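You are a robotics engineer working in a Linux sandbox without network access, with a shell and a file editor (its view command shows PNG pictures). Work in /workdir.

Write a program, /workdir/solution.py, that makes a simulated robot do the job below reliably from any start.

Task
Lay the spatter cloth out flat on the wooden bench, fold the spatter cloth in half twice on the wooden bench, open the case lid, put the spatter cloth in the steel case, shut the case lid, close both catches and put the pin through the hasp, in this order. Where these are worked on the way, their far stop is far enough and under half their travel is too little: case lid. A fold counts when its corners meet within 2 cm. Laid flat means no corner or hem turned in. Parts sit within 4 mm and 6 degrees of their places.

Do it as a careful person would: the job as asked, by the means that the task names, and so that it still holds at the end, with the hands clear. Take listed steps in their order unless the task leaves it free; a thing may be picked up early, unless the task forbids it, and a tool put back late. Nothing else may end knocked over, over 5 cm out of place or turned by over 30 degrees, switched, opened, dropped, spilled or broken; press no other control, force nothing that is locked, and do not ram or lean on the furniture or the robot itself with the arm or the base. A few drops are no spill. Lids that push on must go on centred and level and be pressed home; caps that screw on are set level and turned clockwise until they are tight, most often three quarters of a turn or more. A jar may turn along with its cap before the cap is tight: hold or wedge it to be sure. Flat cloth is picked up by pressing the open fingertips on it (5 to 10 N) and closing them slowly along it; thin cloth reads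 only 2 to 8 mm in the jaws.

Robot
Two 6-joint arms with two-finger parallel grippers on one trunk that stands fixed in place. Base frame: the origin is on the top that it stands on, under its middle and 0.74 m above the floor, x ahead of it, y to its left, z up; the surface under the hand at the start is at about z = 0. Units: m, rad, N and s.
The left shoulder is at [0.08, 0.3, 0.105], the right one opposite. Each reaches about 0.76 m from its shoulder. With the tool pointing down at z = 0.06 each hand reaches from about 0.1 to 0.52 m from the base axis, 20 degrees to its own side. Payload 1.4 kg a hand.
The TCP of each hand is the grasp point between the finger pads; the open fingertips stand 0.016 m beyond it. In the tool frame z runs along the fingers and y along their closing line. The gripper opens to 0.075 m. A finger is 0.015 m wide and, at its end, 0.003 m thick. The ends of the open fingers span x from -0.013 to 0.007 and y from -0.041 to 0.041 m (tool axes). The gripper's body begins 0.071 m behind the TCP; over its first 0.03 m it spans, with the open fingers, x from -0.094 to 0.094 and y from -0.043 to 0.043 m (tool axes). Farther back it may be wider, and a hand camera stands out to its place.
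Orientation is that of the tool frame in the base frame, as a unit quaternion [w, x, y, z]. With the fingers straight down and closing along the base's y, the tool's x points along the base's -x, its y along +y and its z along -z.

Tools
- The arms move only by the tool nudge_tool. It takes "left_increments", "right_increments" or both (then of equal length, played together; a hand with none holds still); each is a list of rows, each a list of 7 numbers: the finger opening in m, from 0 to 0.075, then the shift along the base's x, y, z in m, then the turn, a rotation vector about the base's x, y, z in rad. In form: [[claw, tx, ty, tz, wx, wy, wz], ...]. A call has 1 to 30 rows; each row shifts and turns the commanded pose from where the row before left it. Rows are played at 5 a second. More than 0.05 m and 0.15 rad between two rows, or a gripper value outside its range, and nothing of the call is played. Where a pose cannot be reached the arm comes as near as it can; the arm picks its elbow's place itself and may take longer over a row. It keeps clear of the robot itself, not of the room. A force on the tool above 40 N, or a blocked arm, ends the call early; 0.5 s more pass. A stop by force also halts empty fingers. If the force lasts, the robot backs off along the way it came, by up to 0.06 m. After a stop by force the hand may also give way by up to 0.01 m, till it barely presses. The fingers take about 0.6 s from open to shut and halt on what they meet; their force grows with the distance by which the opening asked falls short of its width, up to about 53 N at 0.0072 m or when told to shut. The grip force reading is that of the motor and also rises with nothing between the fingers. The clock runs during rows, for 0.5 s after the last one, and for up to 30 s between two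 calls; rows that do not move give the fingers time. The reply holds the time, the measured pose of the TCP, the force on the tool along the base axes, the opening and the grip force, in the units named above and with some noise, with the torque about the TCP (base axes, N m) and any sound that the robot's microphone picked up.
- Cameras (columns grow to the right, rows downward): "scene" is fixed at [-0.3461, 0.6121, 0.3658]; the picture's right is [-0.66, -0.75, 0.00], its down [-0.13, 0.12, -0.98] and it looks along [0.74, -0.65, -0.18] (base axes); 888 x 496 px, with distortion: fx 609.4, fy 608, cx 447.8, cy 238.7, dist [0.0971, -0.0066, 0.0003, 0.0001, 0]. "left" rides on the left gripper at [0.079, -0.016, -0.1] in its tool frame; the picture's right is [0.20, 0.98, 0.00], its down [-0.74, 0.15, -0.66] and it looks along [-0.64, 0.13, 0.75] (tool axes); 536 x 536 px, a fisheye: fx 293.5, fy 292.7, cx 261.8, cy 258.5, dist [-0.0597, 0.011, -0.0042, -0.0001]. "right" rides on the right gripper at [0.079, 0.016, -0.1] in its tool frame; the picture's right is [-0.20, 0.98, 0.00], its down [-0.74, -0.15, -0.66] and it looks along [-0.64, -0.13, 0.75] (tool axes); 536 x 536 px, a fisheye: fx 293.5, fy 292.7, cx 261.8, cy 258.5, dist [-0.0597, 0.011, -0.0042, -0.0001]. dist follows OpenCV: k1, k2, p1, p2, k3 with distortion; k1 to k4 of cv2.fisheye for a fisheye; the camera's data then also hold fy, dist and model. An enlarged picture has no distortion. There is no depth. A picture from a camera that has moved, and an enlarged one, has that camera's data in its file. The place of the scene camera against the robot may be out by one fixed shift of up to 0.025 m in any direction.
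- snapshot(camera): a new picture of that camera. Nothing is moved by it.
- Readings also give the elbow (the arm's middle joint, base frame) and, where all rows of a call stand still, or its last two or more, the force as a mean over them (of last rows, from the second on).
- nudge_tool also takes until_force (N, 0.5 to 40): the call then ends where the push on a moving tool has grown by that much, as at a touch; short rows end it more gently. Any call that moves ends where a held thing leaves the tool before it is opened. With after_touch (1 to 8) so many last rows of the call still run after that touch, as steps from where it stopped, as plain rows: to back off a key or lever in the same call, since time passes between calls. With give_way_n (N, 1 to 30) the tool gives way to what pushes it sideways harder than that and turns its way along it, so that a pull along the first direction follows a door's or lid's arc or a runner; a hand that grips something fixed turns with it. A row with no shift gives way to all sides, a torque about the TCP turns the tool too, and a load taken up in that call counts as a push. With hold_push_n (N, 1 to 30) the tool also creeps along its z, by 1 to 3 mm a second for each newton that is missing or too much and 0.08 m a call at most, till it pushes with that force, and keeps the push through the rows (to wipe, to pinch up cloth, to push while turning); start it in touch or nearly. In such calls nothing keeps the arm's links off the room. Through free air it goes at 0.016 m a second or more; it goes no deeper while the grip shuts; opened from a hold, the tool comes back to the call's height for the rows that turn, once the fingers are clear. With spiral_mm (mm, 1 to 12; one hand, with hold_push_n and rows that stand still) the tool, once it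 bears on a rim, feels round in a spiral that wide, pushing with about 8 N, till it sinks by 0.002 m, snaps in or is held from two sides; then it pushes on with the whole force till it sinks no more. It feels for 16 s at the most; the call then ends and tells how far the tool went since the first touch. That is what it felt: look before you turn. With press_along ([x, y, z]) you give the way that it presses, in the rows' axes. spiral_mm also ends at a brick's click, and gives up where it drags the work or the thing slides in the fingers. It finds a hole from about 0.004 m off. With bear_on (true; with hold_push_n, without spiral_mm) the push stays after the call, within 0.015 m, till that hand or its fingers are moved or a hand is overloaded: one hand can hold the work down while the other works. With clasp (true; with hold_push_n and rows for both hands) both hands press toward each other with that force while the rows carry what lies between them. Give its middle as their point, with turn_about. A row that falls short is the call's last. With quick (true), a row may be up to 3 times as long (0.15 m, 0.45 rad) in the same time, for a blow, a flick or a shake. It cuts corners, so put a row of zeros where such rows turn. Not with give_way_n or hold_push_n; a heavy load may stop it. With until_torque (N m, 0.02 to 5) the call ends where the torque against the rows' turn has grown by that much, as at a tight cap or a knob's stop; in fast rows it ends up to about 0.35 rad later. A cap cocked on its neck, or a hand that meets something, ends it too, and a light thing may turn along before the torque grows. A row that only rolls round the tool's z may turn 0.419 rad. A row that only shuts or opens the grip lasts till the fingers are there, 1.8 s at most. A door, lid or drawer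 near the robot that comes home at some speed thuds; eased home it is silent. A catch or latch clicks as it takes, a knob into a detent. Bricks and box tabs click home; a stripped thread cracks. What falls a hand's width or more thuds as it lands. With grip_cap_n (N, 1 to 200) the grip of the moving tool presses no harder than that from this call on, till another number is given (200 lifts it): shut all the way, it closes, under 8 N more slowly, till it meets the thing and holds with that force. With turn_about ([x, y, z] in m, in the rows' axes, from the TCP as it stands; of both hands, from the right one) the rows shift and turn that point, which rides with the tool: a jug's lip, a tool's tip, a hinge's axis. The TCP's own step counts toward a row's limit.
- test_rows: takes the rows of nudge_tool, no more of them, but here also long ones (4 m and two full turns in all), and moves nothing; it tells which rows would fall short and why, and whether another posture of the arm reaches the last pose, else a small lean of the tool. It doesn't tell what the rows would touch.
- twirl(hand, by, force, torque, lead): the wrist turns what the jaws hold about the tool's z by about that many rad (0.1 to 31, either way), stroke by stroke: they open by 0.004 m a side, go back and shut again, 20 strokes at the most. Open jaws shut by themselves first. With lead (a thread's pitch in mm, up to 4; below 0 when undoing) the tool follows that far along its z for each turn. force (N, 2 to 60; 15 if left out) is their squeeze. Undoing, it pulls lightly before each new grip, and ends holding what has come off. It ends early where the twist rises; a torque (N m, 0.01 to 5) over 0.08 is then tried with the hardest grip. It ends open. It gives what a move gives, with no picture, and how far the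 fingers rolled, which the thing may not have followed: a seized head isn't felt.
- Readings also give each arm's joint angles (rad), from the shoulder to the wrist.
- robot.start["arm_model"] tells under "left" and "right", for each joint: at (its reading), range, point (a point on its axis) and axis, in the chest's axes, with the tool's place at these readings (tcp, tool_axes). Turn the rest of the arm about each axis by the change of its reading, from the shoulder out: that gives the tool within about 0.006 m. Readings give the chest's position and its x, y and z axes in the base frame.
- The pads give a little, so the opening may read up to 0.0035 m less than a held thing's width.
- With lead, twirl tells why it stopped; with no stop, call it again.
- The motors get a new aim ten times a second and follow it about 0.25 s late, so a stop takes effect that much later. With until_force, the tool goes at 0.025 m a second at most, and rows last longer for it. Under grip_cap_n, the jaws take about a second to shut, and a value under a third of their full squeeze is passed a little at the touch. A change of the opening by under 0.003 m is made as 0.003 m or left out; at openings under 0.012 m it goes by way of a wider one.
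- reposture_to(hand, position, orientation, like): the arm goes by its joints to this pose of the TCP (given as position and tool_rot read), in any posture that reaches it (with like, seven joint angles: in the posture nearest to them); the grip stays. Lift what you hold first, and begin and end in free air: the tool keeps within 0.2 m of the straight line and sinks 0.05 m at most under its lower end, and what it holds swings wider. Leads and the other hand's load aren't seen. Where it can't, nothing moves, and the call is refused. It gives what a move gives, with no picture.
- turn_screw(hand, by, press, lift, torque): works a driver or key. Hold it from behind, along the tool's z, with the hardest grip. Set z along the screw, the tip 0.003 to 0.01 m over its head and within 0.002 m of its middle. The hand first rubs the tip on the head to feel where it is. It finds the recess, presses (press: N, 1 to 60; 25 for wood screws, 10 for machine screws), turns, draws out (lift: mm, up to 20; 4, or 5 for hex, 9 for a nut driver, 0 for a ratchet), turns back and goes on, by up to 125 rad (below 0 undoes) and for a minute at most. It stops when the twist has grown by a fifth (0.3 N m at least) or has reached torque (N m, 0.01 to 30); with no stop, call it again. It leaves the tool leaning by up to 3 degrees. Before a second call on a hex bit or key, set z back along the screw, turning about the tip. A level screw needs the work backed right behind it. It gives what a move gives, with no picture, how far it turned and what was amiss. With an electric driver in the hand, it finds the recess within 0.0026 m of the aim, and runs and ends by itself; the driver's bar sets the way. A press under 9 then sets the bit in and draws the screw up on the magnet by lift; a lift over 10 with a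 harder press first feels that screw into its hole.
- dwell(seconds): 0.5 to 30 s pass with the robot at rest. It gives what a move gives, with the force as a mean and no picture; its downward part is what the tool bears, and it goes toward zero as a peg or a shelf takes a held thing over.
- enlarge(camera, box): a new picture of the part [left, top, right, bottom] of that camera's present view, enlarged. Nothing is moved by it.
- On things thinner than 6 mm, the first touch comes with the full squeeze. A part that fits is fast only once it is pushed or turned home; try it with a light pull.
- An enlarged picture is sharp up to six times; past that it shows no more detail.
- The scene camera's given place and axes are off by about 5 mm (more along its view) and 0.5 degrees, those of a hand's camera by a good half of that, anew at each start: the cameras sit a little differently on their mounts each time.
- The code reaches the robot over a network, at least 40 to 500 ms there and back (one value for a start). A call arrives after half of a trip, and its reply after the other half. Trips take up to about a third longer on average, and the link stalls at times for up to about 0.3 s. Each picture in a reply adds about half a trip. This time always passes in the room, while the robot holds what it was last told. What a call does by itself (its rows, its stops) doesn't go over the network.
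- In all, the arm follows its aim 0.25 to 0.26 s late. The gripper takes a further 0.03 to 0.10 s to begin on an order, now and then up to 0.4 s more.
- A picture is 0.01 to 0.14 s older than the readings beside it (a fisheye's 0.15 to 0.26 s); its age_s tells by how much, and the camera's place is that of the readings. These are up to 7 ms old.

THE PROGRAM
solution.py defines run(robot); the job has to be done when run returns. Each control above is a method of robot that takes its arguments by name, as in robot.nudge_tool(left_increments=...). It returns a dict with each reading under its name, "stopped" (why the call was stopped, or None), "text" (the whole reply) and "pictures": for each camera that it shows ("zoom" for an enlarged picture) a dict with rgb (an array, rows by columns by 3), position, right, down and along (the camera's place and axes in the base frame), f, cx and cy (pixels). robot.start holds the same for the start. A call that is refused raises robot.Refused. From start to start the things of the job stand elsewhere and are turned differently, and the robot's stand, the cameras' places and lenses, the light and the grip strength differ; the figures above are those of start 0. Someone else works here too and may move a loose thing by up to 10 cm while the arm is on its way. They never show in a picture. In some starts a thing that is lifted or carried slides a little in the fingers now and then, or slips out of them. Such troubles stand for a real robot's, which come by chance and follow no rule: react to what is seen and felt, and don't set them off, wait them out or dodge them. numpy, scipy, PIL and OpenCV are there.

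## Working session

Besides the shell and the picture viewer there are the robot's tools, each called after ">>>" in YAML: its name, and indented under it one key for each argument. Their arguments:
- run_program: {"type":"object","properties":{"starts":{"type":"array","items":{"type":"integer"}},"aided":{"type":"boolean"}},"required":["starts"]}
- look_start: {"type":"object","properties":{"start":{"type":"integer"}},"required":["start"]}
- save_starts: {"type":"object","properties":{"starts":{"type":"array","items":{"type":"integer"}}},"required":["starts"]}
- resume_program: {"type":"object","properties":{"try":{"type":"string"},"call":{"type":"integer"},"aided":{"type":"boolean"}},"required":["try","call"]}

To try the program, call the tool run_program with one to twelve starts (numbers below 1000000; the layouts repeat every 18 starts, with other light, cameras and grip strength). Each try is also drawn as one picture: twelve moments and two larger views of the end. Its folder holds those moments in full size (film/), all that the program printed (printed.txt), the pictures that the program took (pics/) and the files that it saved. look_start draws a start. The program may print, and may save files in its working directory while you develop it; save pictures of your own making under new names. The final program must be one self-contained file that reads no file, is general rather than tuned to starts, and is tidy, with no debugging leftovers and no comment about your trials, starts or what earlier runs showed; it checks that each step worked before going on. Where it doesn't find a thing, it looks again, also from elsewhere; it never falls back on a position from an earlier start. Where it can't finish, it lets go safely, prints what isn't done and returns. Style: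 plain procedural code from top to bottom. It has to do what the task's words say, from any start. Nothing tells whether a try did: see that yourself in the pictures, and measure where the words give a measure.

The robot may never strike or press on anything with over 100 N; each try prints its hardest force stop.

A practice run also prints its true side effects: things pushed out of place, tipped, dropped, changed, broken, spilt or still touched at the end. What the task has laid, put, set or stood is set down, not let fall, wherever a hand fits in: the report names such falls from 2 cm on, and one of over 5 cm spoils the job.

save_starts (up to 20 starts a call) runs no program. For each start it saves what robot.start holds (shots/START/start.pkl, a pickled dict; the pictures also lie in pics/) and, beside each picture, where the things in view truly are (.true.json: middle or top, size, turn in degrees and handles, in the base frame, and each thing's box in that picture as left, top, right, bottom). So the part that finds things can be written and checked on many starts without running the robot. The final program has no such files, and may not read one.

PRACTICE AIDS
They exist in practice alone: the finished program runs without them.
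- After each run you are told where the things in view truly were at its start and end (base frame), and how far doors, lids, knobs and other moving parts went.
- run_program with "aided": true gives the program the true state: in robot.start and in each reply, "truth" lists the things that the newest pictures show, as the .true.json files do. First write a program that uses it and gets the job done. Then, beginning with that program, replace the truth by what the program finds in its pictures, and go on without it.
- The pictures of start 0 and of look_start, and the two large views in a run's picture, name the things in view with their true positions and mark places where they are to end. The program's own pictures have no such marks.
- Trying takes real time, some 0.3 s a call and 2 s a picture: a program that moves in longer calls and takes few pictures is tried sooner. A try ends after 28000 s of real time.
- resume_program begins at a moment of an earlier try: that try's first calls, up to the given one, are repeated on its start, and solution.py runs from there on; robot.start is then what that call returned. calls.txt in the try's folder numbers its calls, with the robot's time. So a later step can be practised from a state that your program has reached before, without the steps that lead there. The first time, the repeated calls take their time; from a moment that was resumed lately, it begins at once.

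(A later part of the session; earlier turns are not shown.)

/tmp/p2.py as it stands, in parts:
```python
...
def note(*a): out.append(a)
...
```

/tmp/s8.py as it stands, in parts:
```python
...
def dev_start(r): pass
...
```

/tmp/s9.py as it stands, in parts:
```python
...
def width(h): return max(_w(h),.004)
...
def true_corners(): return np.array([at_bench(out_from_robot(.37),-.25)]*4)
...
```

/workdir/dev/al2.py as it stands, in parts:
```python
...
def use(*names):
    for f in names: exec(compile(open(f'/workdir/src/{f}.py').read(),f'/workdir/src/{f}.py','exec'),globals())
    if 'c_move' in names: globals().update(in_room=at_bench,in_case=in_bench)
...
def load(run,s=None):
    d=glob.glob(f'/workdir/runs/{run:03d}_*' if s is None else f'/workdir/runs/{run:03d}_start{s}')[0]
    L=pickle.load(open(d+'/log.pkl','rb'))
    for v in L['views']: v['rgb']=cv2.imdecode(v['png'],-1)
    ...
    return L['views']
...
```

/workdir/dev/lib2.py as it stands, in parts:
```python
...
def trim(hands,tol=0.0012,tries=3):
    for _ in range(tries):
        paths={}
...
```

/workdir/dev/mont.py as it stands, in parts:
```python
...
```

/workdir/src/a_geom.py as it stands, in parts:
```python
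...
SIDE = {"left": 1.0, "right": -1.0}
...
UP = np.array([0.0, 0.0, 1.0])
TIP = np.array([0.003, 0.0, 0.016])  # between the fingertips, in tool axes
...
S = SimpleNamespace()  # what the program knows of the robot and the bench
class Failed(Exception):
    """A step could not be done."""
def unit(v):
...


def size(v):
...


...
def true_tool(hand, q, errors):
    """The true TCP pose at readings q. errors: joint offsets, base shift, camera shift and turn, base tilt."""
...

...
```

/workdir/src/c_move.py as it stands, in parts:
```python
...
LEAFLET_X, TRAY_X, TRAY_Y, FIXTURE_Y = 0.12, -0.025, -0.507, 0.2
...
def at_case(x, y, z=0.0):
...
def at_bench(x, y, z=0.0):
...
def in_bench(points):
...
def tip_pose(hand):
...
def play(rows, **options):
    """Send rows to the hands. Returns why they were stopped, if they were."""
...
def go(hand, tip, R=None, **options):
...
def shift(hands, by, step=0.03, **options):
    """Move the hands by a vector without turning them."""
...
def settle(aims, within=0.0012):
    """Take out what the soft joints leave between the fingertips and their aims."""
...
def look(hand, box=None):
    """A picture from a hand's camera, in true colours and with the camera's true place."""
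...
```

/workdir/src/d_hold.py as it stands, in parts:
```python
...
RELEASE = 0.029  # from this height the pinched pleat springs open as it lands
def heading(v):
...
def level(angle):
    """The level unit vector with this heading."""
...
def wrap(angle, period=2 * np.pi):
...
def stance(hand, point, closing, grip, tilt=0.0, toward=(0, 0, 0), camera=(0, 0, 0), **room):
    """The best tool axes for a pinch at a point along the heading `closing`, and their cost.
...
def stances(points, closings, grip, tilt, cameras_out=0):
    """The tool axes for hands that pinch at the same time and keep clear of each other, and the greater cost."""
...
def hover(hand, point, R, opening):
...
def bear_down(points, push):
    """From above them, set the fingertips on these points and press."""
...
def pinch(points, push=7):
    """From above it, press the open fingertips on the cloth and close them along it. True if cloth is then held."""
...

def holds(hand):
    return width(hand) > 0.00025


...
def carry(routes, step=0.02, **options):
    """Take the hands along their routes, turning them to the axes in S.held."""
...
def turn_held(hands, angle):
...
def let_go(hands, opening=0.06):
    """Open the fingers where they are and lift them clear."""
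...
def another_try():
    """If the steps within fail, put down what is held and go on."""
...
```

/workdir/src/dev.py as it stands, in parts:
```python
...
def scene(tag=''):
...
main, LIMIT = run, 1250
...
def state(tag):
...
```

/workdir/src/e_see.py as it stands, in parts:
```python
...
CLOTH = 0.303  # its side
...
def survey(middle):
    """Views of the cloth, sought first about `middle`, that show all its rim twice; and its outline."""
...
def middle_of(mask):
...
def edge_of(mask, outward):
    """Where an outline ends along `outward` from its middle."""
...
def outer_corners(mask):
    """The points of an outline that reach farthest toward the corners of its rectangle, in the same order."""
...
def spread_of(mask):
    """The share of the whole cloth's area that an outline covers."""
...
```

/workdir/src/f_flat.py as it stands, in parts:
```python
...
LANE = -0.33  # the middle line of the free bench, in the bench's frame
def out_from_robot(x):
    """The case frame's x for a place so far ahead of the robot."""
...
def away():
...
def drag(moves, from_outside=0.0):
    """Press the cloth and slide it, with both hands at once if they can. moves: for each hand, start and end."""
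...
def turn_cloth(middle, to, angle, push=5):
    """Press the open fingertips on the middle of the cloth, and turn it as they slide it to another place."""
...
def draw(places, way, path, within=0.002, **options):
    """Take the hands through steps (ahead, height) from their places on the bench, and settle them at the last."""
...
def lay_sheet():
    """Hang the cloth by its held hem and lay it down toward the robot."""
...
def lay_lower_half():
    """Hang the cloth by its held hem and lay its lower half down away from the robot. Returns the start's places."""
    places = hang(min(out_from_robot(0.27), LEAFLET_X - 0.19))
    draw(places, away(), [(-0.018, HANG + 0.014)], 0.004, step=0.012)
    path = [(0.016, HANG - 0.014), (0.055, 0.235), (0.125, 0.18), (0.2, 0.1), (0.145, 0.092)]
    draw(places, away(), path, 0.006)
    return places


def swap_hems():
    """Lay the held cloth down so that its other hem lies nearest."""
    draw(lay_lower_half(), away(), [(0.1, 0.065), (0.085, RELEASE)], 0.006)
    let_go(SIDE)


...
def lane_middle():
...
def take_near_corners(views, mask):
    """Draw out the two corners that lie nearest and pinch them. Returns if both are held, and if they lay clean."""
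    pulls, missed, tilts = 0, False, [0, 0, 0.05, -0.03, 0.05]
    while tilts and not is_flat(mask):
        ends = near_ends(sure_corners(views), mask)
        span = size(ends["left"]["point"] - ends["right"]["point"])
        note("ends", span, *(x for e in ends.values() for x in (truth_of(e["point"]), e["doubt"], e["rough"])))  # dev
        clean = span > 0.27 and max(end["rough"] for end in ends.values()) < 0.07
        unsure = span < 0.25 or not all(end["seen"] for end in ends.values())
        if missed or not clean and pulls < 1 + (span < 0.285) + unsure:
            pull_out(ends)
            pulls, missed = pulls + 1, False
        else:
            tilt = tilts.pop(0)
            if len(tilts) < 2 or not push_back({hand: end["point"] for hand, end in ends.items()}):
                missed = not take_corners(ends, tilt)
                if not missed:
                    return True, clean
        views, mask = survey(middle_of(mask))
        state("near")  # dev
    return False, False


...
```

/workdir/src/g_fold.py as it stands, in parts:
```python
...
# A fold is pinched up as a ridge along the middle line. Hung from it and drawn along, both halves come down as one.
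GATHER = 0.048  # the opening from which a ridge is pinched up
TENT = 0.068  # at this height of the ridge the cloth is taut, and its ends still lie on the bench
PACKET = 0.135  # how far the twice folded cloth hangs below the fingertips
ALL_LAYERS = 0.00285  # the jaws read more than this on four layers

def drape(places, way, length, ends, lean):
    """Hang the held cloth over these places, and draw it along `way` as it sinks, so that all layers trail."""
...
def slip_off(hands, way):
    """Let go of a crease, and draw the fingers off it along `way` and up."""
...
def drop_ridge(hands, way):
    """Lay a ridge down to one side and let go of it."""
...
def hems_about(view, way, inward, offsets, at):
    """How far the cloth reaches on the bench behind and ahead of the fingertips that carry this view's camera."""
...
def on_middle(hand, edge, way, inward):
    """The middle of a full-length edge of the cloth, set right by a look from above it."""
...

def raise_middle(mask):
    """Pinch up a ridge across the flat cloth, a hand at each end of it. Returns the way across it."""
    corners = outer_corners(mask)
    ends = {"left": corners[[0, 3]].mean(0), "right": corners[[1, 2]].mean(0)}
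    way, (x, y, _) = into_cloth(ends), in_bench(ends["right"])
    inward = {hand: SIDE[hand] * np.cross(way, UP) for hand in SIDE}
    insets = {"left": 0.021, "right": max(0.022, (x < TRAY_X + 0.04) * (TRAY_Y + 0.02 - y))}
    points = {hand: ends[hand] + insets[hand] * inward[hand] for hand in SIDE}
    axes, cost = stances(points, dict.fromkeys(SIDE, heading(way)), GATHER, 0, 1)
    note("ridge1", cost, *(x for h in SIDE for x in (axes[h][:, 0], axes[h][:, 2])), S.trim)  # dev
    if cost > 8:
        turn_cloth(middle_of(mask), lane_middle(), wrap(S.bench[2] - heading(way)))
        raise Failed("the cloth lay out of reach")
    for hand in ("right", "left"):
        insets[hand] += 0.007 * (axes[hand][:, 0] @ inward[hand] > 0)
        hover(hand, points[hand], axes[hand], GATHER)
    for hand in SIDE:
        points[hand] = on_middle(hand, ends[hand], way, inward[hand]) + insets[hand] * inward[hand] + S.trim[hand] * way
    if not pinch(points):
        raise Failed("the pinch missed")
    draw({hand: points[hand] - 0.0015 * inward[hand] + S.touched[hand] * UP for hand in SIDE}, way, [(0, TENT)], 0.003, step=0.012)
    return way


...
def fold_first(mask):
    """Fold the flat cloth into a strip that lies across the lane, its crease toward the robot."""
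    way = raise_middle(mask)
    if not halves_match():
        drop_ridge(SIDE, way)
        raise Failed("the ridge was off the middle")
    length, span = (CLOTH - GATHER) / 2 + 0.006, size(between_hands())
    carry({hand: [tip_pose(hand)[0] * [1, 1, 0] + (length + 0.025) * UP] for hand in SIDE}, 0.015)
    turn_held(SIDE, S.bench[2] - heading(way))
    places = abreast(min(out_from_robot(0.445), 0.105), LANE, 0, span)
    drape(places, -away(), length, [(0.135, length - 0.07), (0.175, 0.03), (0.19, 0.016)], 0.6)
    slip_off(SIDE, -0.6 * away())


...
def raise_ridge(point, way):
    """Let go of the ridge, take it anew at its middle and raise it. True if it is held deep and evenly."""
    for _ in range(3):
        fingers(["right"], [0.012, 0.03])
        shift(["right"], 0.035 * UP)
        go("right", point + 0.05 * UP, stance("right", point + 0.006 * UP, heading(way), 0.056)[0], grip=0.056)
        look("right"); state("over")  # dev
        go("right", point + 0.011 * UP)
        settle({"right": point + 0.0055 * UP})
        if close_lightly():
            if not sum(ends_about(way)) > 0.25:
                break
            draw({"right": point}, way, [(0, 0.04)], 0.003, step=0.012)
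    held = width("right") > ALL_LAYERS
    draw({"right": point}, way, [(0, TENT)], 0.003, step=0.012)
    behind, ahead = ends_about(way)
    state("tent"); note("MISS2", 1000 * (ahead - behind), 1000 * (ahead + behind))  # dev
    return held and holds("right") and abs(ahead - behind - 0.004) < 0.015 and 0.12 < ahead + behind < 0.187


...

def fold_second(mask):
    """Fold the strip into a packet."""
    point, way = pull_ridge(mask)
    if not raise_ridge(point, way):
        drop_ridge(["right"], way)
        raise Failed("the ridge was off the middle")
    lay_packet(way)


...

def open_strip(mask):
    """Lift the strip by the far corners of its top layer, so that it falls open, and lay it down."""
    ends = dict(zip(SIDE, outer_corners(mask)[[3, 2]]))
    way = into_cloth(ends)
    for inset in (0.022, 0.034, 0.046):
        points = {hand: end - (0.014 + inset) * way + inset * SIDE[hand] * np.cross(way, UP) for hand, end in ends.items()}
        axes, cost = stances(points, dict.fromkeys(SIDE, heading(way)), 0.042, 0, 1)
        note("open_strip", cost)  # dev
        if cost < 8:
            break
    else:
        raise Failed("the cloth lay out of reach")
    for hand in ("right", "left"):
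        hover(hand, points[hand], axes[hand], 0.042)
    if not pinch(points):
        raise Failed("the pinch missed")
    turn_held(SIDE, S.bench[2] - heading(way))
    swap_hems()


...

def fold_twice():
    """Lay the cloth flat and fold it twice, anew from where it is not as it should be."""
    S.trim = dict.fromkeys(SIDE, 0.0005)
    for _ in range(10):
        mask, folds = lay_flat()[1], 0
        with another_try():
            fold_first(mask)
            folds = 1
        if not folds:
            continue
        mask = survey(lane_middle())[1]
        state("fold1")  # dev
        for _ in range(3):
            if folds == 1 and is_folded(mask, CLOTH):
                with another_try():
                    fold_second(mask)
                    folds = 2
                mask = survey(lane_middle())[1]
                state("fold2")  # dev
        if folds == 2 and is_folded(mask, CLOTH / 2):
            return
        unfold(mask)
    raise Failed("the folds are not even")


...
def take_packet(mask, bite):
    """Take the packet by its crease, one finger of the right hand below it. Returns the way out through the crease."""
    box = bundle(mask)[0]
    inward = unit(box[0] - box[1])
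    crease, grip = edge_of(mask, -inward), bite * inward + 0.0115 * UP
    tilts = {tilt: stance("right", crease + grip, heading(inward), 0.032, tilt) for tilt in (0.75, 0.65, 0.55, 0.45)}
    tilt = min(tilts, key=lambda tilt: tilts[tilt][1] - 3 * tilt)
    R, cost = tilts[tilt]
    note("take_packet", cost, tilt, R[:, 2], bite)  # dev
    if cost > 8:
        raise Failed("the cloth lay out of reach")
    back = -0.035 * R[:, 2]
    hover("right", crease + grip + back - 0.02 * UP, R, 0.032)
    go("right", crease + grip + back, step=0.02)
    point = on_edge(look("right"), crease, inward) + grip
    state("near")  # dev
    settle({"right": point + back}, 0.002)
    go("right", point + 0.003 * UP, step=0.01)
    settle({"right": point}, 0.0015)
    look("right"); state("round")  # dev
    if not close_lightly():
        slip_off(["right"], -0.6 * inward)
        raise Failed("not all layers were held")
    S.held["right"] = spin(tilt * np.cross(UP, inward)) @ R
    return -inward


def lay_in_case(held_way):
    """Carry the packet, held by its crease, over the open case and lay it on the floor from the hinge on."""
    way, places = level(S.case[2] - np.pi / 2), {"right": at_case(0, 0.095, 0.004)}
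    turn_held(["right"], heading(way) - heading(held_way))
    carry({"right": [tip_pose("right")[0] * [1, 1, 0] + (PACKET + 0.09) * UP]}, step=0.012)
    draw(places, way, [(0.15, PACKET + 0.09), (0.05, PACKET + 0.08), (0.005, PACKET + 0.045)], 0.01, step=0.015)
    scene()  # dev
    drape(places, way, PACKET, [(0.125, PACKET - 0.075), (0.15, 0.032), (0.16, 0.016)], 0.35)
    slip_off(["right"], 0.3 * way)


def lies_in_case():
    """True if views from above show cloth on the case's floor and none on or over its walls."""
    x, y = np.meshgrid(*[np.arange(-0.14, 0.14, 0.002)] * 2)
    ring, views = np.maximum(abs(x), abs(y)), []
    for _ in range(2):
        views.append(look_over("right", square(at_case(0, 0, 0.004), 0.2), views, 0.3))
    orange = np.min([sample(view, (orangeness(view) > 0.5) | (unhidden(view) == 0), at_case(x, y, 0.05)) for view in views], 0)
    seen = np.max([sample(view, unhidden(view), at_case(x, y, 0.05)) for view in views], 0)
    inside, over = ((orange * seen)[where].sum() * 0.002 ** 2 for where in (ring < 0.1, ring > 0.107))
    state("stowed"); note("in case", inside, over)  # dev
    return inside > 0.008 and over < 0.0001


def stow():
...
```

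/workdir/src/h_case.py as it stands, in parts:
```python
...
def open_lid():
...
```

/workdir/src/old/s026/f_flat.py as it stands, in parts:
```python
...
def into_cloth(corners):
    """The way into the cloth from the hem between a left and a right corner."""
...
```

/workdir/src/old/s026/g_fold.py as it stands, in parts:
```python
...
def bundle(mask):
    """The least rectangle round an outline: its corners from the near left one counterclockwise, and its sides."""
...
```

```bash
cd /workdir; cat > /tmp/f5.py <<'E'
import sys,re
exec(open('/workdir/dev/al2.py').read()); use('b_calib','c_move','d_hold','e_see')
cs=lambda v:at_bench(*(np.array(v['truth']['spatter cloth']['own_corners'])-S.case0).T)
def tp(v): p,R=true_tool(v['hand'],v['q'],v['errors']); return p+R@TIP,R
for run in map(int,sys.argv[1:]):
  for d in sorted(glob.glob(f'/workdir/runs/{run:03d}_*')):
    s=int(d.split('start')[1]); V=load(run,s); L=open(d+'/log.txt').read().split('\n')
    for i,v in enumerate(V):
        if v['where'][-2:]==['raise_middle','pinch'] and v['hand']=='left' and V[i-1]['where'][-1]!='pinch' and i+6<len(V) and 'halves_match' in V[i+4]['where'] and V[i+6].get('tag')=='hang':
            way=V[i-1]['way']; J=[k for k in range(i,min(i+16,len(V))) if V[k].get('tag')=='fold1']
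            if not J: continue
            res=cs(V[J[0]]); out=f'{run}/{s:<3d}'
            for k,h in enumerate(SIDE):
                n=SIDE[h]*np.cross(way,UP); C=cs(V[i+k]); ids=np.argsort(-SIDE[h]*in_bench(C)[:,1])[:2]
                t0=tp(V[i+k])[0]; out+=f' | {h[0]}'
                for j in (2,4): out+=' tip %4.1f cor %3.0f,%3.0f;'%(1000*(tp(V[i+j+k])[0]-t0)@n,*(1000*(cs(V[i+j+k])[ids]-C[ids])@n))
                out+=' =>%3.0f'%(1000*size(res[ids[0]]-res[ids[1]]))
            sp=lambda j:1000*size(tp(V[i+j])[0]-tp(V[i+j+1])[0])
            k0=[k for k,l in enumerate(L) if f'view {i+6} ' in l][0]; T={}
            for l in L[k0-14:k0]:
                m=re.search(r' ([lr]) \d+ tip (\S+) F (\S+)',l)
                if m: T[m[1]]=np.array(eval(m[2])),eval(m[3])
            print(out,'span %.0f %.0f %.0f hang %.0f'%(sp(0),sp(2),sp(4),1000*size(T['l'][0]-T['r'][0])),'F',T['l'][1][1],T['r'][1][1])
E
python3 /tmp/f5.py 43 44 45
```

```text
43/0   | l tip  1.2 cor   3,  1; tip -2.6 cor   2,  1; =>  7 | r tip -1.2 cor  -3, -1; tip  0.8 cor   0, -9; => 59 span 267 267 269 hang 268 F -1.7 0.4
43/10  | l tip  3.3 cor   6,  1; tip  0.4 cor   4,  1; => 11 | r tip -3.0 cor  -5,-10; tip -0.8 cor  -3,-11; => 47 span 271 270 271 hang 270 F 3.6 0.3
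43/108 | l tip  1.3 cor  -1,  2; tip -2.1 cor   1,  4; =>  6 | r tip  0.3 cor  -4, -3; tip -0.5 cor  -4, -6; =>  5 span 269 267 271 hang 272 F -4.6 1.1
43/109 | l tip -0.0 cor   3,-14; tip -4.3 cor   3,-15; =>  5 | r tip -1.6 cor  -5, -4; tip -1.0 cor  -3, -2; =>  6 span 255 257 260 hang 259 F 0.0 0.8
43/115 | l tip  6.4 cor   1,  3; tip -2.0 cor  -1,  2; =>  5 | r tip -2.7 cor  -2, -8; tip -0.7 cor   0, -5; =>  7 span 265 262 268 hang 268 F 3.6 -0.1
43/116 | l tip -2.3 cor  -4,  2; tip -1.7 cor  -7, -1; =>  3 | r tip -2.0 cor  -5, -5; tip  0.7 cor  -0, -1; =>  8 span 263 268 265 hang 265 F 2.3 0.2
43/120 | l tip  4.9 cor  14,  5; tip -2.7 cor   5, -6; => 13 | r tip -4.5 cor -14, -8; tip  1.6 cor  -3,  2; => 14 span 268 267 269 hang 271 F 2.5 -0.1
43/121 | l tip  2.1 cor   3,  0; tip -3.4 cor   0, -3; =>  4 | r tip -2.4 cor  -1, -3; tip -1.2 cor   3,  2; =>  5 span 253 253 258 hang 257 F -0.7 0.9
43/16  | l tip -3.3 cor   3, -4; tip -4.4 cor  -3, -6; =>  7 | r tip -1.3 cor  -2, -7; tip -0.1 cor   1, -2; =>  4 span 264 269 269 hang 269 F -1.3 -0.3
43/4   | l tip  3.3 cor   1, -4; tip -4.3 cor  -3, -4; =>  4 | r tip  1.1 cor   1, -2; tip  0.1 cor   1,  2; =>  5 span 262 258 266 hang 266 F 0.3 0.4
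43/6   | l tip  0.9 cor   2,  3; tip -0.0 cor   1,  6; =>  5 | r tip -3.8 cor  -5, -5; tip -2.4 cor  -6, -3; => 12 span 262 265 265 hang 265 F 3.7 0.3
43/7   | l tip  5.9 cor   1,  4; tip -2.9 cor  -2,  1; =>  6 | r tip -2.3 cor  -5, -4; tip -1.2 cor  -1,  0; =>  9 span 263 259 267 hang 267 F -1.0 -0.1
44/0   | l tip  2.0 cor   3, -6; tip -0.9 cor   1, -6; =>  3 | r tip -0.3 cor  -2, -1; tip -0.2 cor   0, -0; =>  5 span 266 265 267 hang 267 F 0.8 0.1
44/10  | l tip  3.5 cor   1,  5; tip -2.3 cor  -2,  1; =>  2 | r tip -3.1 cor  -3,-11; tip  0.1 cor   2, -5; =>  8 span 261 261 264 hang 263 F -0.6 -0.9
44/108 | l tip  3.6 cor   2,  4; tip -1.5 cor  -2,  3; =>  2 | r tip -1.2 cor  -5, -7; tip -1.1 cor  -3, -3; =>  3 span 269 267 272 hang 272 F -3.7 0.6
44/110 | l tip  2.4 cor   0,-10; tip -3.1 cor  -1, -9; =>  7 | r tip -0.7 cor  -4, -2; tip  0.0 cor  -0,  1; =>  7 span 263 261 266 hang 266 F -2.5 -0.6
44/115 | l tip  8.7 cor   7,  8; tip -2.4 cor  -2,  1; =>  2 | r tip -6.7 cor  -9,-10; tip  0.4 cor  -1, -1; =>  8 span 266 264 268 hang 268 F 1.7 0.8
44/116 | l tip -2.6 cor  -0,  2; tip -2.0 cor  -1,  2; =>  5 | r tip -0.4 cor  -4, -5; tip -0.3 cor  -3, -0; =>  9 span 264 267 266 hang 267 F 0.8 0.5
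44/4   | l tip  2.9 cor   3, -2; tip -1.6 cor   4,  1; =>  5 | r tip -0.1 cor  -7, -3; tip  0.2 cor  -8, -2; =>  5 span 264 262 266 hang 265 F 1.2 0.5
44/6   | l tip  1.7 cor   2,  3; tip -2.4 cor  -1,  1; =>  7 | r tip -0.0 cor  -6, -3; tip  0.4 cor  -2, -1; => 10 span 263 262 265 hang 265 F 1.8 -0.4
44/7   | l tip  7.0 cor   5,  1; tip -3.4 cor  -2, -3; =>  4 | r tip -2.3 cor  -5, -3; tip  0.0 cor   2,  2; =>  5 span 271 266 274 hang 274 F 0.9 0.0
45/0   | l tip  1.6 cor  -1,  2; tip -0.9 cor  -4, -3; =>  9 | r tip -1.5 cor  -5, -4; tip  0.7 cor  -0,  0; => 11 span 267 268 268 hang 267 F -1.0 0.6
45/10  | l tip  5.8 cor   2, -3; tip -4.1 cor  -0,  1; =>  3 | r tip -1.8 cor  -2, -4; tip -0.8 cor   2, -4; =>  7 span 259 255 264 hang 264 F -1.3 0.2
45/108 | l tip  0.9 cor   5, -4; tip -2.0 cor   2,  0; =>  4 | r tip -4.0 cor  -5, -3; tip -0.8 cor  -1, -5; =>  5 span 266 270 269 hang 269 F -4.0 0.7
45/109 | l tip  3.5 cor   6, -6; tip -2.1 cor   3, -3; => 10 | r tip -0.2 cor  -3, -6; tip  2.0 cor  -6, -2; =>  6 span 264 261 265 hang 264 F -1.6 0.9
45/115 | l tip  7.2 cor  -6,  6; tip -2.9 cor -12, -2; => 12 | r tip -2.9 cor  -8, -3; tip  0.4 cor   3,  4; => 22 span 260 255 262 hang 262 F 2.2 -0.7
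45/121 | l tip  1.8 cor   2, -5; tip -1.7 cor   2, -2; =>  4 | r tip -2.7 cor  -3, -5; tip -0.3 cor  -2, -7; =>  9 span 260 261 262 hang 260 F -1.9 -0.1
45/16  | l tip -2.5 cor  -1,  2; tip -4.6 cor  -2,  3; =>  5 | r tip -0.7 cor  -1, -5; tip  0.1 cor   1, -6; => 19 span 259 263 264 hang 265 F 3.6 -0.2
45/6   | l tip  1.7 cor   3, -0; tip -0.9 cor   1, -0; => 11 | r tip -1.1 cor  -2, -4; tip -0.8 cor  -2, -3; => 14 span 263 262 265 hang 266 F 0.9 1.2
45/7   | l tip 10.5 cor   2,  5; tip -1.2 cor  -3, -2; => 18 | r tip -4.9 cor  -6, -5; tip -1.2 cor  -0,  1; => 36 span 261 255 263 hang 265 F 0.6 -0.4
```

```bash
cd /workdir; mkdir -p src/old/r045; cp src/*.py src/old/r045/; python3 - <<'E'
import re
def sub(f,a,b):
    s=open(f).read(); assert s.count(a)==1,(f,a,s.count(a)); open(f,'w').write(s.replace(a,b))
F='src/f_flat.py'; G='src/g_fold.py'; H='src/d_hold.py'
sub(F,'''(0.125, 0.18), (0.2, 0.1), (0.145, 0.092)]''','''(0.125, 0.18), (0.205, 0.092), (0.16, 0.082)]''')
sub(F,'''[(0.1, 0.065), (0.085, RELEASE)]''','''[(0.125, 0.058), (0.112, RELEASE)]''')
sub(F,'''pulls < 1 + (span < 0.285) + unsure:''','''pulls < 1 + (spread_of(mask) < 0.8) * (int(span < 0.285) + unsure):''')
sub(H,'''def holds(hand):''','''def undo_pinch(hands, opening, push=7):
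    """Press pinched cloth back on the bench and open the fingertips along it, so that it lies flat again."""
    bear_down({hand: tip_pose(hand)[0] * [1, 1, 0] for hand in hands}, push)
    rows = [[step, 0, 0, 0, 0, 0, 0] for step in np.arange(0.012, opening, 0.004)]
    play(dict.fromkeys(hands, rows), hold_push_n=push, press_along=[0, 0, -1])
    shift(hands, 0.09 * UP, 0.04)


def holds(hand):''')
sub(G,'GATHER = 0.048 ','GATHER = 0.047 ')
sub(G,'''ALL_LAYERS = 0.00285  # the jaws read more than this on four layers''','''TWO_LAYERS, FOUR_LAYERS = 0.00195, 0.00285  # the jaws read more than this on so many layers''')
s=open(G).read().replace('ALL_LAYERS','FOUR_LAYERS'); open(G,'w').write(s)
a=s.index('def raise_middle'); b=s.index('    length, span = (CLOTH - GATHER)')
new='''def pinch_middle(mask):
    """Pinch up a ridge across the flat cloth, a hand at each end of it. Returns these ends, and the way across it."""
    corners = outer_corners(mask)
    ends = {"left": corners[[0, 3]].mean(0), "right": corners[[1, 2]].mean(0)}
    way, (x, y, _) = into_cloth(ends), in_bench(ends["right"])
    inward = {hand: SIDE[hand] * np.cross(way, UP) for hand in SIDE}
    insets = {"left": 0.021, "right": max(0.022, (x < TRAY_X + 0.04) * (TRAY_Y + 0.02 - y))}
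    points = {hand: ends[hand] + insets[hand] * inward[hand] for hand in SIDE}
    axes, cost = stances(points, dict.fromkeys(SIDE, heading(way)), GATHER, 0, 1)
    note("ridge1", cost, *(x for h in SIDE for x in (axes[h][:, 0], axes[h][:, 2])), S.trim)  # dev
    if cost > 8:
        turn_cloth(middle_of(mask), lane_middle(), wrap(S.bench[2] - heading(way)))
        raise Failed("the cloth lay out of reach")
    for hand in ("right", "left"):
        insets[hand] += 0.007 * (axes[hand][:, 0] @ inward[hand] > 0)
        hover(hand, points[hand], axes[hand], GATHER)
    for hand in SIDE:
        points[hand] = on_middle(hand, ends[hand], way, inward[hand]) + insets[hand] * inward[hand] + S.trim[hand] * way
    pinch(points)
    return {hand: points[hand] - 0.0015 * inward[hand] + S.touched[hand] * UP for hand in SIDE}, way


def halves_match(way, least, most):
    """True if the cloth reaches equally far behind and ahead of both hands, and in all from `least` to `most`."""
    good = True
    for hand in SIDE:
        behind, ahead = hems_about(look(hand), way, SIDE[hand] * np.cross(way, UP), np.arange(0, 0.09, 0.005), -0.015)
        good &= holds(hand) and abs(ahead - behind + 0.001) < 0.012 and least < ahead + behind < most
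        S.trim[hand] += np.clip(0.08 * np.nan_to_num(ahead - behind), -0.0015, 0.0015)
        note("MISS1", hand, 1000 * (ahead - behind), 1000 * (ahead + behind), width(hand), good)  # dev
    return good


def fold_first(mask):
    """Fold the flat cloth into a strip that lies across the lane, its crease toward the robot."""
    ends, way = pinch_middle(mask)
    if not (halves_match(way, CLOTH - 0.055, CLOTH - 0.027) and min(map(width, SIDE)) > TWO_LAYERS):
        undo_pinch(SIDE, GATHER + 0.012)
        raise Failed("the ridge was not pinched up well")
    draw(ends, way, [(0, TENT)], 0.003, step=0.012)
    if not halves_match(way, 0.175, 0.225):
        drop_ridge(SIDE, way)
        raise Failed("the ridge was off the middle")
'''
s=s[:a]+new+s[b:]; open(G,'w').write(s)
sub(G,'''stance("right", point + 0.006 * UP, heading(way), 0.056)[0], grip=0.056)''','''stance("right", point + 0.01 * UP, heading(way), 0.046)[0], grip=0.046)''')
sub(G,'''        go("right", point + 0.011 * UP)
        settle({"right": point + 0.0055 * UP})''','''        go("right", point + 0.015 * UP)
        settle({"right": point + 0.0095 * UP})''')
sub(G,'''abs(ahead - behind - 0.004) < 0.015 and 0.12 < ahead + behind < 0.187''','''abs(ahead - behind - 0.0045) < 0.0085 and 0.12 < ahead + behind < 0.195''')
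sub(G,'''def fold_second(mask):''','''def straighten(mask):
    """Draw the ends of the rumpled strip apart."""
    x, outward = in_bench(middle_of(mask))[0], {hand: SIDE[hand] * np.cross(UP, away()) for hand in SIDE}
    drag({hand: (edge_of(mask, out) - 0.025 * out, at_bench(x, LANE) + 0.135 * out) for hand, out in outward.items()})


def fold_second(mask):''')
sub(G,'''        drop_ridge(["right"], way)
''','''        drop_ridge(["right"], way)
        straighten(survey(lane_middle())[1])
''')
s=open(G).read(); a=s.index('def open_strip'); b=s.index('def fold_twice')
new='''def open_strip(mask, inset):
    """Lift the strip by the far corners of its top layer, so that it falls open, and lay it down."""
    ends = dict(zip(SIDE, outer_corners(mask)[[3, 2]]))
    way = into_cloth(ends)
    points = {hand: end - (0.014 + inset) * way + inset * SIDE[hand] * np.cross(way, UP) for hand, end in ends.items()}
    axes, cost = stances(points, dict.fromkeys(SIDE, heading(way)), 0.042, 0, 1)
    note("open_strip", cost)  # dev
    if cost > 8:
        raise Failed("the cloth lay out of reach")
    for hand in ("right", "left"):
        hover(hand, points[hand], axes[hand], 0.042)
    if not pinch(points) or max(map(width, SIDE)) > FOUR_LAYERS:
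        undo_pinch(SIDE, 0.05)
        raise Failed("the top layer was not held alone")
    turn_held(SIDE, S.bench[2] - heading(way))
    lay_sheet()


def shake_out(mask, opening):
    """Lift the cloth by the far left corner of its top layer, so that it falls open, and lay it along the lane."""
    corner = outer_corners(mask)[3]
    point = corner + (opening / 2 + 0.025) * unit(middle_of(mask) - corner)
    hover("right", point, stance("right", point, S.bench[2], opening)[0], opening)
    if not pinch({"right": point}, 9):
        raise Failed("the pinch missed")
    start, end = at_bench(out_from_robot(0.38), LANE + 0.1), at_bench(out_from_robot(0.23), LANE - 0.12)
    carry({"right": [point + 0.15 * UP, start + 0.4 * UP]})
    scene()  # dev
    draw({"right": start}, end - start, [(0, 0.37), (0.25, 0.28), (0.6, 0.14), (1, RELEASE)], 0.01)
    let_go(["right"])


def unfold(mask):
    """Undo folds that have gone wrong."""
    ways = [(open_strip, inset) for inset in (0.022, 0.034, 0.046) if bundle(mask)[1][0] > 0.22]
    for undo, measure in ways + [(shake_out, opening) for opening in (0.045, 0.06, 0.07)]:
        with another_try():
            return undo(mask, measure)
        mask = survey(lane_middle())[1]
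        state("unfold")  # dev


'''
s=s[:a]+new+s[b:]; open(G,'w').write(s)
sub(G,'''S.trim = dict.fromkeys(SIDE, 0.0005)''','''S.trim = {"left": 0.0, "right": -0.0025}  # the right fingertips creep ahead as they press''')
sub(G,'''"""Take the packet by its crease, one finger of the right hand below it. Returns the way out through the crease."""''','''"""Take the packet by its crease, one finger of the right hand below it. Returns the way from there into it."""''')
sub(G,'''    return -inward
''','''    return inward
''')
s=open(G).read(); a=s.index('def lay_in_case'); b=s.index('def lies_in_case')
new='''def lay_in_case(inward):
    """Carry the packet, held by its crease, over the open case and lay it on the floor from the far wall on.

    It lands on its other side, which evens out how its layers have slid on each other."""
    way, places = -level(S.case[2]), {"right": at_case(0.088, -0.004, 0.004)}
    turn_held(["right"], heading(way) - heading(inward))
    start = tip_pose("right")[0] * [1, 1, 0]
    carry({"right": [start + (PACKET + 0.03) * UP, (start + at_case(0.03, 0)) / 2 + (PACKET + 0.09) * UP]}, step=0.012)
    draw(places, way, [(0.06, PACKET + 0.085), (0.04, PACKET + 0.025)], 0.01, step=0.015)
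    scene()  # dev
    drape(places, way, PACKET - 0.008, [(0.12, PACKET - 0.075), (0.145, 0.032), (0.155, 0.016)], 0.35)
    slip_off(["right"], 0.3 * way)


'''
s=s[:a]+new+s[b:]; open(G,'w').write(s)
E
cat > src/x24.py <<'E'


def spread4():
    c = true_corners(); return size(c[:, None] - c).max()
FORCE = []
_is_folded, _raise_ridge, _halves_match = is_folded, raise_ridge, halves_match
def is_folded(mask, length):
    own = _is_folded(mask, length); c = true_corners(); d = np.sort(size(c[:, None] - c), 1)
    kind = 'strip' if length > .2 else 'packet'
    note('JUDGE', kind, own, 1000 * (d[:, 1].max() if length > .2 else spread4()))
    if own and kind in FORCE: FORCE[:] = [kind + '!']
    return own and kind + '!' not in FORCE
def raise_ridge(point, way):
    ok = _raise_ridge(point, way)
    if 'tent' in FORCE: FORCE.clear(); return False
    return ok
def halves_match(way, least, most):
    ok = _halves_match(way, least, most)
    if 'pinch' in FORCE: FORCE.clear(); return False
    return ok
_unfold = unfold
def unfold(mask):
    if FORCE and FORCE[0][-1] == '!': FORCE.clear()
    note('UNFOLD'); _unfold(mask)
def main(robot):
    global LIMIT
    dev_start(robot); LIMIT = 780
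    k = STARTS.index(D.start) if D.start in STARTS else 0
    FORCE[:] = ['strip', 'tent', 'tent', 'pinch', 'pinch'][k:k + 1]; note('KIND', FORCE)
    fold_twice()
    open_lid(); stow(); note('DONE')
STARTS = [6, 10, 108, 0, 115, 7, 109, 16, 4, 116, 120, 117]
E
python3 dev/mk.py x24 21 28 42; cat /tmp/s9.py; cat /tmp/g.py | head -70
```

```text
def holds(h): return True
_w=width
def width(h): return max(_w(h),.004)
def fakemask(x0,x1,y0,y1):
    m=np.zeros((len(MAP_X),len(MAP_Y)),np.uint8); m[np.ix_((MAP_X>x0)&(MAP_X<x1),(MAP_Y>y0)&(MAP_Y<y1))]=1; return m
_h=hems_about; _e=on_edge
HEM=[.152]
def hems_about(v,w,i,o,at): _h(v,w,i,o,at); return (.152,.152) if at==.03 else (.08,.084) if at==.06 else (.1,.1) if at<0 else (.14,.14)
def on_edge(v,e,i):
    try: _e(v,e,i)
    except Failed: pass
    return e
def true_corners(): return np.array([at_bench(out_from_robot(.37),-.25)]*4)
look('right'); S.trim=dict.fromkeys(SIDE,0.)
x0=min(out_from_robot(.445),.105)-.21
for name,job in dict(f1=lambda:fold_first(fakemask(x0-.06,x0+.243,-.483,-.18)),f2=lambda:fold_second(fakemask(x0,x0+.15,-.483,-.18)),
   op=lambda:open_strip(fakemask(x0,x0+.15,-.483,-.18)), sh=lambda:shake_out(fakemask(out_from_robot(.22),out_from_robot(.38),-.425,-.265)),
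   st=lambda:(setattr(S,'lid_open',True),lay_in_case(take_packet(fakemask(out_from_robot(.22),out_from_robot(.38),-.425,-.265),.011)))).items():
    note('#####',name); job(); park('left'); park('right')
exec(open('/workdir/dev/fake.py').read().split("if __name__")[0])
exec(compile(open('/workdir/solution.py').read(),'/workdir/solution.py','exec')); os.chdir('/tmp')
import re
cal=pickle.load(open('/workdir/dev/cal2.pkl','rb'))
for n in map(int,sys.argv[2:]):
    TXT.clear(); f=Fake(n); f.truth.append(dict(name='steel case',top=[*CS[n],0],yaw=0)); D.case0=None; robot=Proxy(f); begin(robot); D.start=n
    S.case=S.bench=np.array([*CS[n],0.]); S.errors={h:np.array(cal[n if n in cal else 0][h]) for h in SIDE}
    for h in SIDE: park(h)
    S.near={h:near_edge(h) for h in SIDE}
    t=time.time()
    try: exec(open(sys.argv[1]).read())
    except Exception: traceback.print_exc()
    print(n,'sim',round(f.t),'cpu',round(time.time()-t))
    for l in TXT:
        if '    ' not in l[:32] and not re.search('view|span|pinched|corner_near|bottom|STATE|pin\\?',l): print(re.sub(r'^\[[^]]*\]','',l)[:150])
```

```bash
cd /workdir; sed -i 's/open_strip(fakemask(x0,x0+.15,-.483,-.18))/open_strip(fakemask(x0,x0+.15,-.483,-.18),.022)/; s/-.425,-.265)),$/-.425,-.265),.045), un=lambda:(undo_pinch(SIDE,.06) if 0 else straighten(fakemask(x0,x0+.15,-.44,-.24))),/; s/else (.1,.1) if at<0/else ((.1,.1) if tip_pose("left")[0][2]>.04 else (.131,.131)) if at<0/' /tmp/s9.py; sed 's/^for name,job in dict(\(.*\)$/for name,job in dict(\1/; s/    note(.#####.,name); job()/    if name!="st": continue\n    job()/' /tmp/s9.py > /tmp/s10.py; (python3 /tmp/g.py /tmp/s9.py 7 2>&1 | grep -v "carry\|hems\|on_edge" | tail -30) & (for n in 4 17 1 13; do python3 /tmp/g.py /tmp/s10.py $n 2>&1 | grep -E "sim|carry|lean|Error|take_p";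 done > /tmp/o2.txt); wait; cat /tmp/o2.txt
```

```text
Traceback (most recent call last):
  File "/tmp/g.py", line 11, in <module>
    try: exec(open(sys.argv[1]).read())
         ~~~~^^^^^^^^^^^^^^^^^^^^^^^^^^
  File "<string>", line 19, in <module>
  File "<string>", line 17, in <lambda>
  File "/workdir/solution.py", line 1614, in open_strip
    raise Failed("the cloth lay out of reach")
Failed: the cloth lay out of reach
7 sim 101 cpu 20
 ##### f1
 ridge1 5.151 [-0.315,0.8655,-0.3894] [0.1332,-0.3659,-0.9211] [-0.0,-0.9988,0.05] [-0.0,-0.05,-0.9988] {'left': 0.0, 'right': 0.0}
 MISS1 left 0 262 0.004 True
 MISS1 right 0 262 0.004 True
 MISS1 left 0 200 0.004 True
 MISS1 right 0 200 0.004 True
 lean [0.6159,-0.3661,-0.6976] [0.4903,-0.1073,-0.8649]
 ##### f2
 ridge2 5.718e-05 [0.0,0.0,-1.0] [0.235,-0.287,0.0]
 closed 0.004
 MISS2 4 164
 lean [0.0035,0.5502,-0.835]
 ##### op
 open_strip 22.25
4 sim 43 cpu 5
 take_packet 0.08577 0.75 [0.0,0.6816,-0.7317] 0.011
 carry right room 0.137 clear 0.009643 jump 0.1818 z [0.38,0.11,-0.92] y [-0.93,0.01,-0.38]
 carry right room 0.142 clear 0.04615 jump 0.1959 z [0.62,0.21,-0.76] y [-0.78,0.01,-0.63]
 carry right room 0.1445 clear 0.03978 jump 0.03466 z [0.67,0.2,-0.71] y [-0.73,0.02,-0.68]
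 carry right room 0.1453 clear 0.01666 jump 0.03404 z [0.42,0.17,-0.89] y [-0.91,0.03,-0.42]
 carry right room 0.1464 clear 0.01445 jump 0.1019 z [0.11,0.18,-0.98] y [-0.99,0.04,-0.1]
 lean [0.1244,0.153,-0.9804]
 carry right room 0.323 clear 0.01445 jump 0.04011 z [0.29,0.2,-0.94] y [-0.96,0.02,-0.29]
17 sim 48 cpu 6
 take_packet 0.0185 0.75 [0.0,0.6816,-0.7317] 0.011
 carry right room 0.133 clear 0.01808 jump 0.2094 z [0.44,0.16,-0.89] y [-0.89,-0.08,-0.45]
 carry right room 0.133 clear 0.05966 jump 0.1957 z [0.7,0.32,-0.64] y [-0.67,-0.03,-0.74]
 carry right room 0.143 clear 0.05691 jump 0.0277 z [0.72,0.31,-0.62] y [-0.64,-0.03,-0.77]
 carry right room 0.141 clear 0.03608 jump 0.0396 z [0.53,0.3,-0.79] y [-0.83,-0.03,-0.56]
 carry right room 0.1467 clear 0.01448 jump 0.08318 z [0.24,0.25,-0.94] y [-0.97,-0.02,-0.25]
 lean [0.2349,0.2151,-0.9479]
 carry right room 0.144 clear 0.01448 jump 0.07881 z [0.55,0.24,-0.8] y [-0.82,-0.06,-0.58]
1 sim 44 cpu 6
 take_packet 0.02553 0.75 [0.05,0.6808,-0.7308] 0.011
 carry right room 0.1385 clear 0.01464 jump 0.197 z [0.34,0.12,-0.93] y [-0.94,-0.01,-0.35]
 carry right room 0.1395 clear 0.05228 jump 0.1979 z [0.45,0.16,-0.88] y [-0.89,-0.02,-0.46]
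 carry right room 0.1447 clear 0.04521 jump 0.03119 z [0.47,0.17,-0.86] y [-0.87,-0.04,-0.49]
 carry right room 0.1451 clear 0.01721 jump 0.03082 z [0.22,0.13,-0.97] y [-0.97,-0.02,-0.23]
 carry right room 0.1453 clear 0.01451 jump 0.08272 z [0.17,0.15,-0.97] y [-0.98,-0.02,-0.18]
 lean [0.1796,0.181,-0.9669]
 carry right room 0.3848 clear 0.01451 jump 0.121 z [0.48,0.09,-0.87] y [-0.88,-0.04,-0.48]
  File "/workdir/solution.py", line 1697, in take_packet
13 sim 18 cpu 3
 take_packet 0.03385 0.75 [-0.05,0.6808,-0.7308] 0.011
 carry right room 0.1428 clear 0.01172 jump 0.04906 z [0.02,0.66,-0.75] y [-0.05,0.75,0.66]
```

```bash
cd /workdir; grep -n "JOINT_LOW\b.*=\|JOINT_HIGH.*=" src/a_geom.py; python3 /tmp/g.py /tmp/s10.py 13 2>&1 | head -14; grep -n -B2 -A22 "^def links" src/a_geom.py
```

```text
17:JOINT_LOW = np.array([-2.5, -1.536, 0.4, -1.536, -1.536, -2.059])
18:JOINT_HIGH = np.array([2.5, 2.059, 3.054, 1.536, 1.536, 2.059])
99:    return np.nan_to_num(np.minimum(np.minimum(q - JOINT_LOW, JOINT_HIGH - q).min(-1), 4 * (out - 0.05)), nan=-1.0)
Traceback (most recent call last):
  File "/tmp/g.py", line 11, in <module>
    try: exec(open(sys.argv[1]).read())
         ~~~~^^^^^^^^^^^^^^^^^^^^^^^^^^
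  File "<string>", line 20, in <module>
  File "<string>", line 18, in <lambda>
  File "/workdir/solution.py", line 1697, in take_packet
    raise Failed("not all layers were held")
Failed: not all layers were held
13 sim 18 cpu 3
 take_packet 0.03385 0.75 [-0.05,0.6808,-0.7308] 0.011
 on_edge right 4.5
 closed 0.012
 carry right room 0.1428 clear 0.01172 jump 0.04906 z [0.02,0.66,-0.75] y [-0.05,0.75,0.66]
58-
59-
60:def links(hand, q):
61-    """Origin and axes of the upper arm, the forearm, the wrist and the tool at joint angles q."""
62-    q = np.moveaxis(np.asarray(q, float), -1, 0)
63-    post = turn(2, q[0])
64-    upper = post @ turn(1, q[1])
65-    fore = upper @ turn(1, q[2])
66-    wrist = fore @ turn(1, q[3])
67-    tool = wrist @ turn(0, q[4]) @ turn(2, q[5])
68-    shoulder = arm_base(hand) + post @ [0.02, 0, 0]
69-    elbow = shoulder + upper @ [0, 0, 0.264]
70-    swivel = elbow + fore @ [-0.06, 0, 0.245] + wrist @ [0, 0, 0.074]
71-    return (shoulder, upper), (elbow, fore), (swivel, wrist), (swivel + tool @ [0.044, 0, 0.1663], tool)
72-
73-
74-def forward(hand, q):
75-    return links(hand, q)[3]
76-
77-
78-def inverse(hand, p, R):
79-    """Joint angles for TCP poses; NaN where the arm is too short."""
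80-    w = p - R @ [0.044, 0, 0.1663] - arm_base(hand)
81-    post = np.arctan2(w[..., 1], w[..., 0])
82-    M = turn(2, -post) @ R
```

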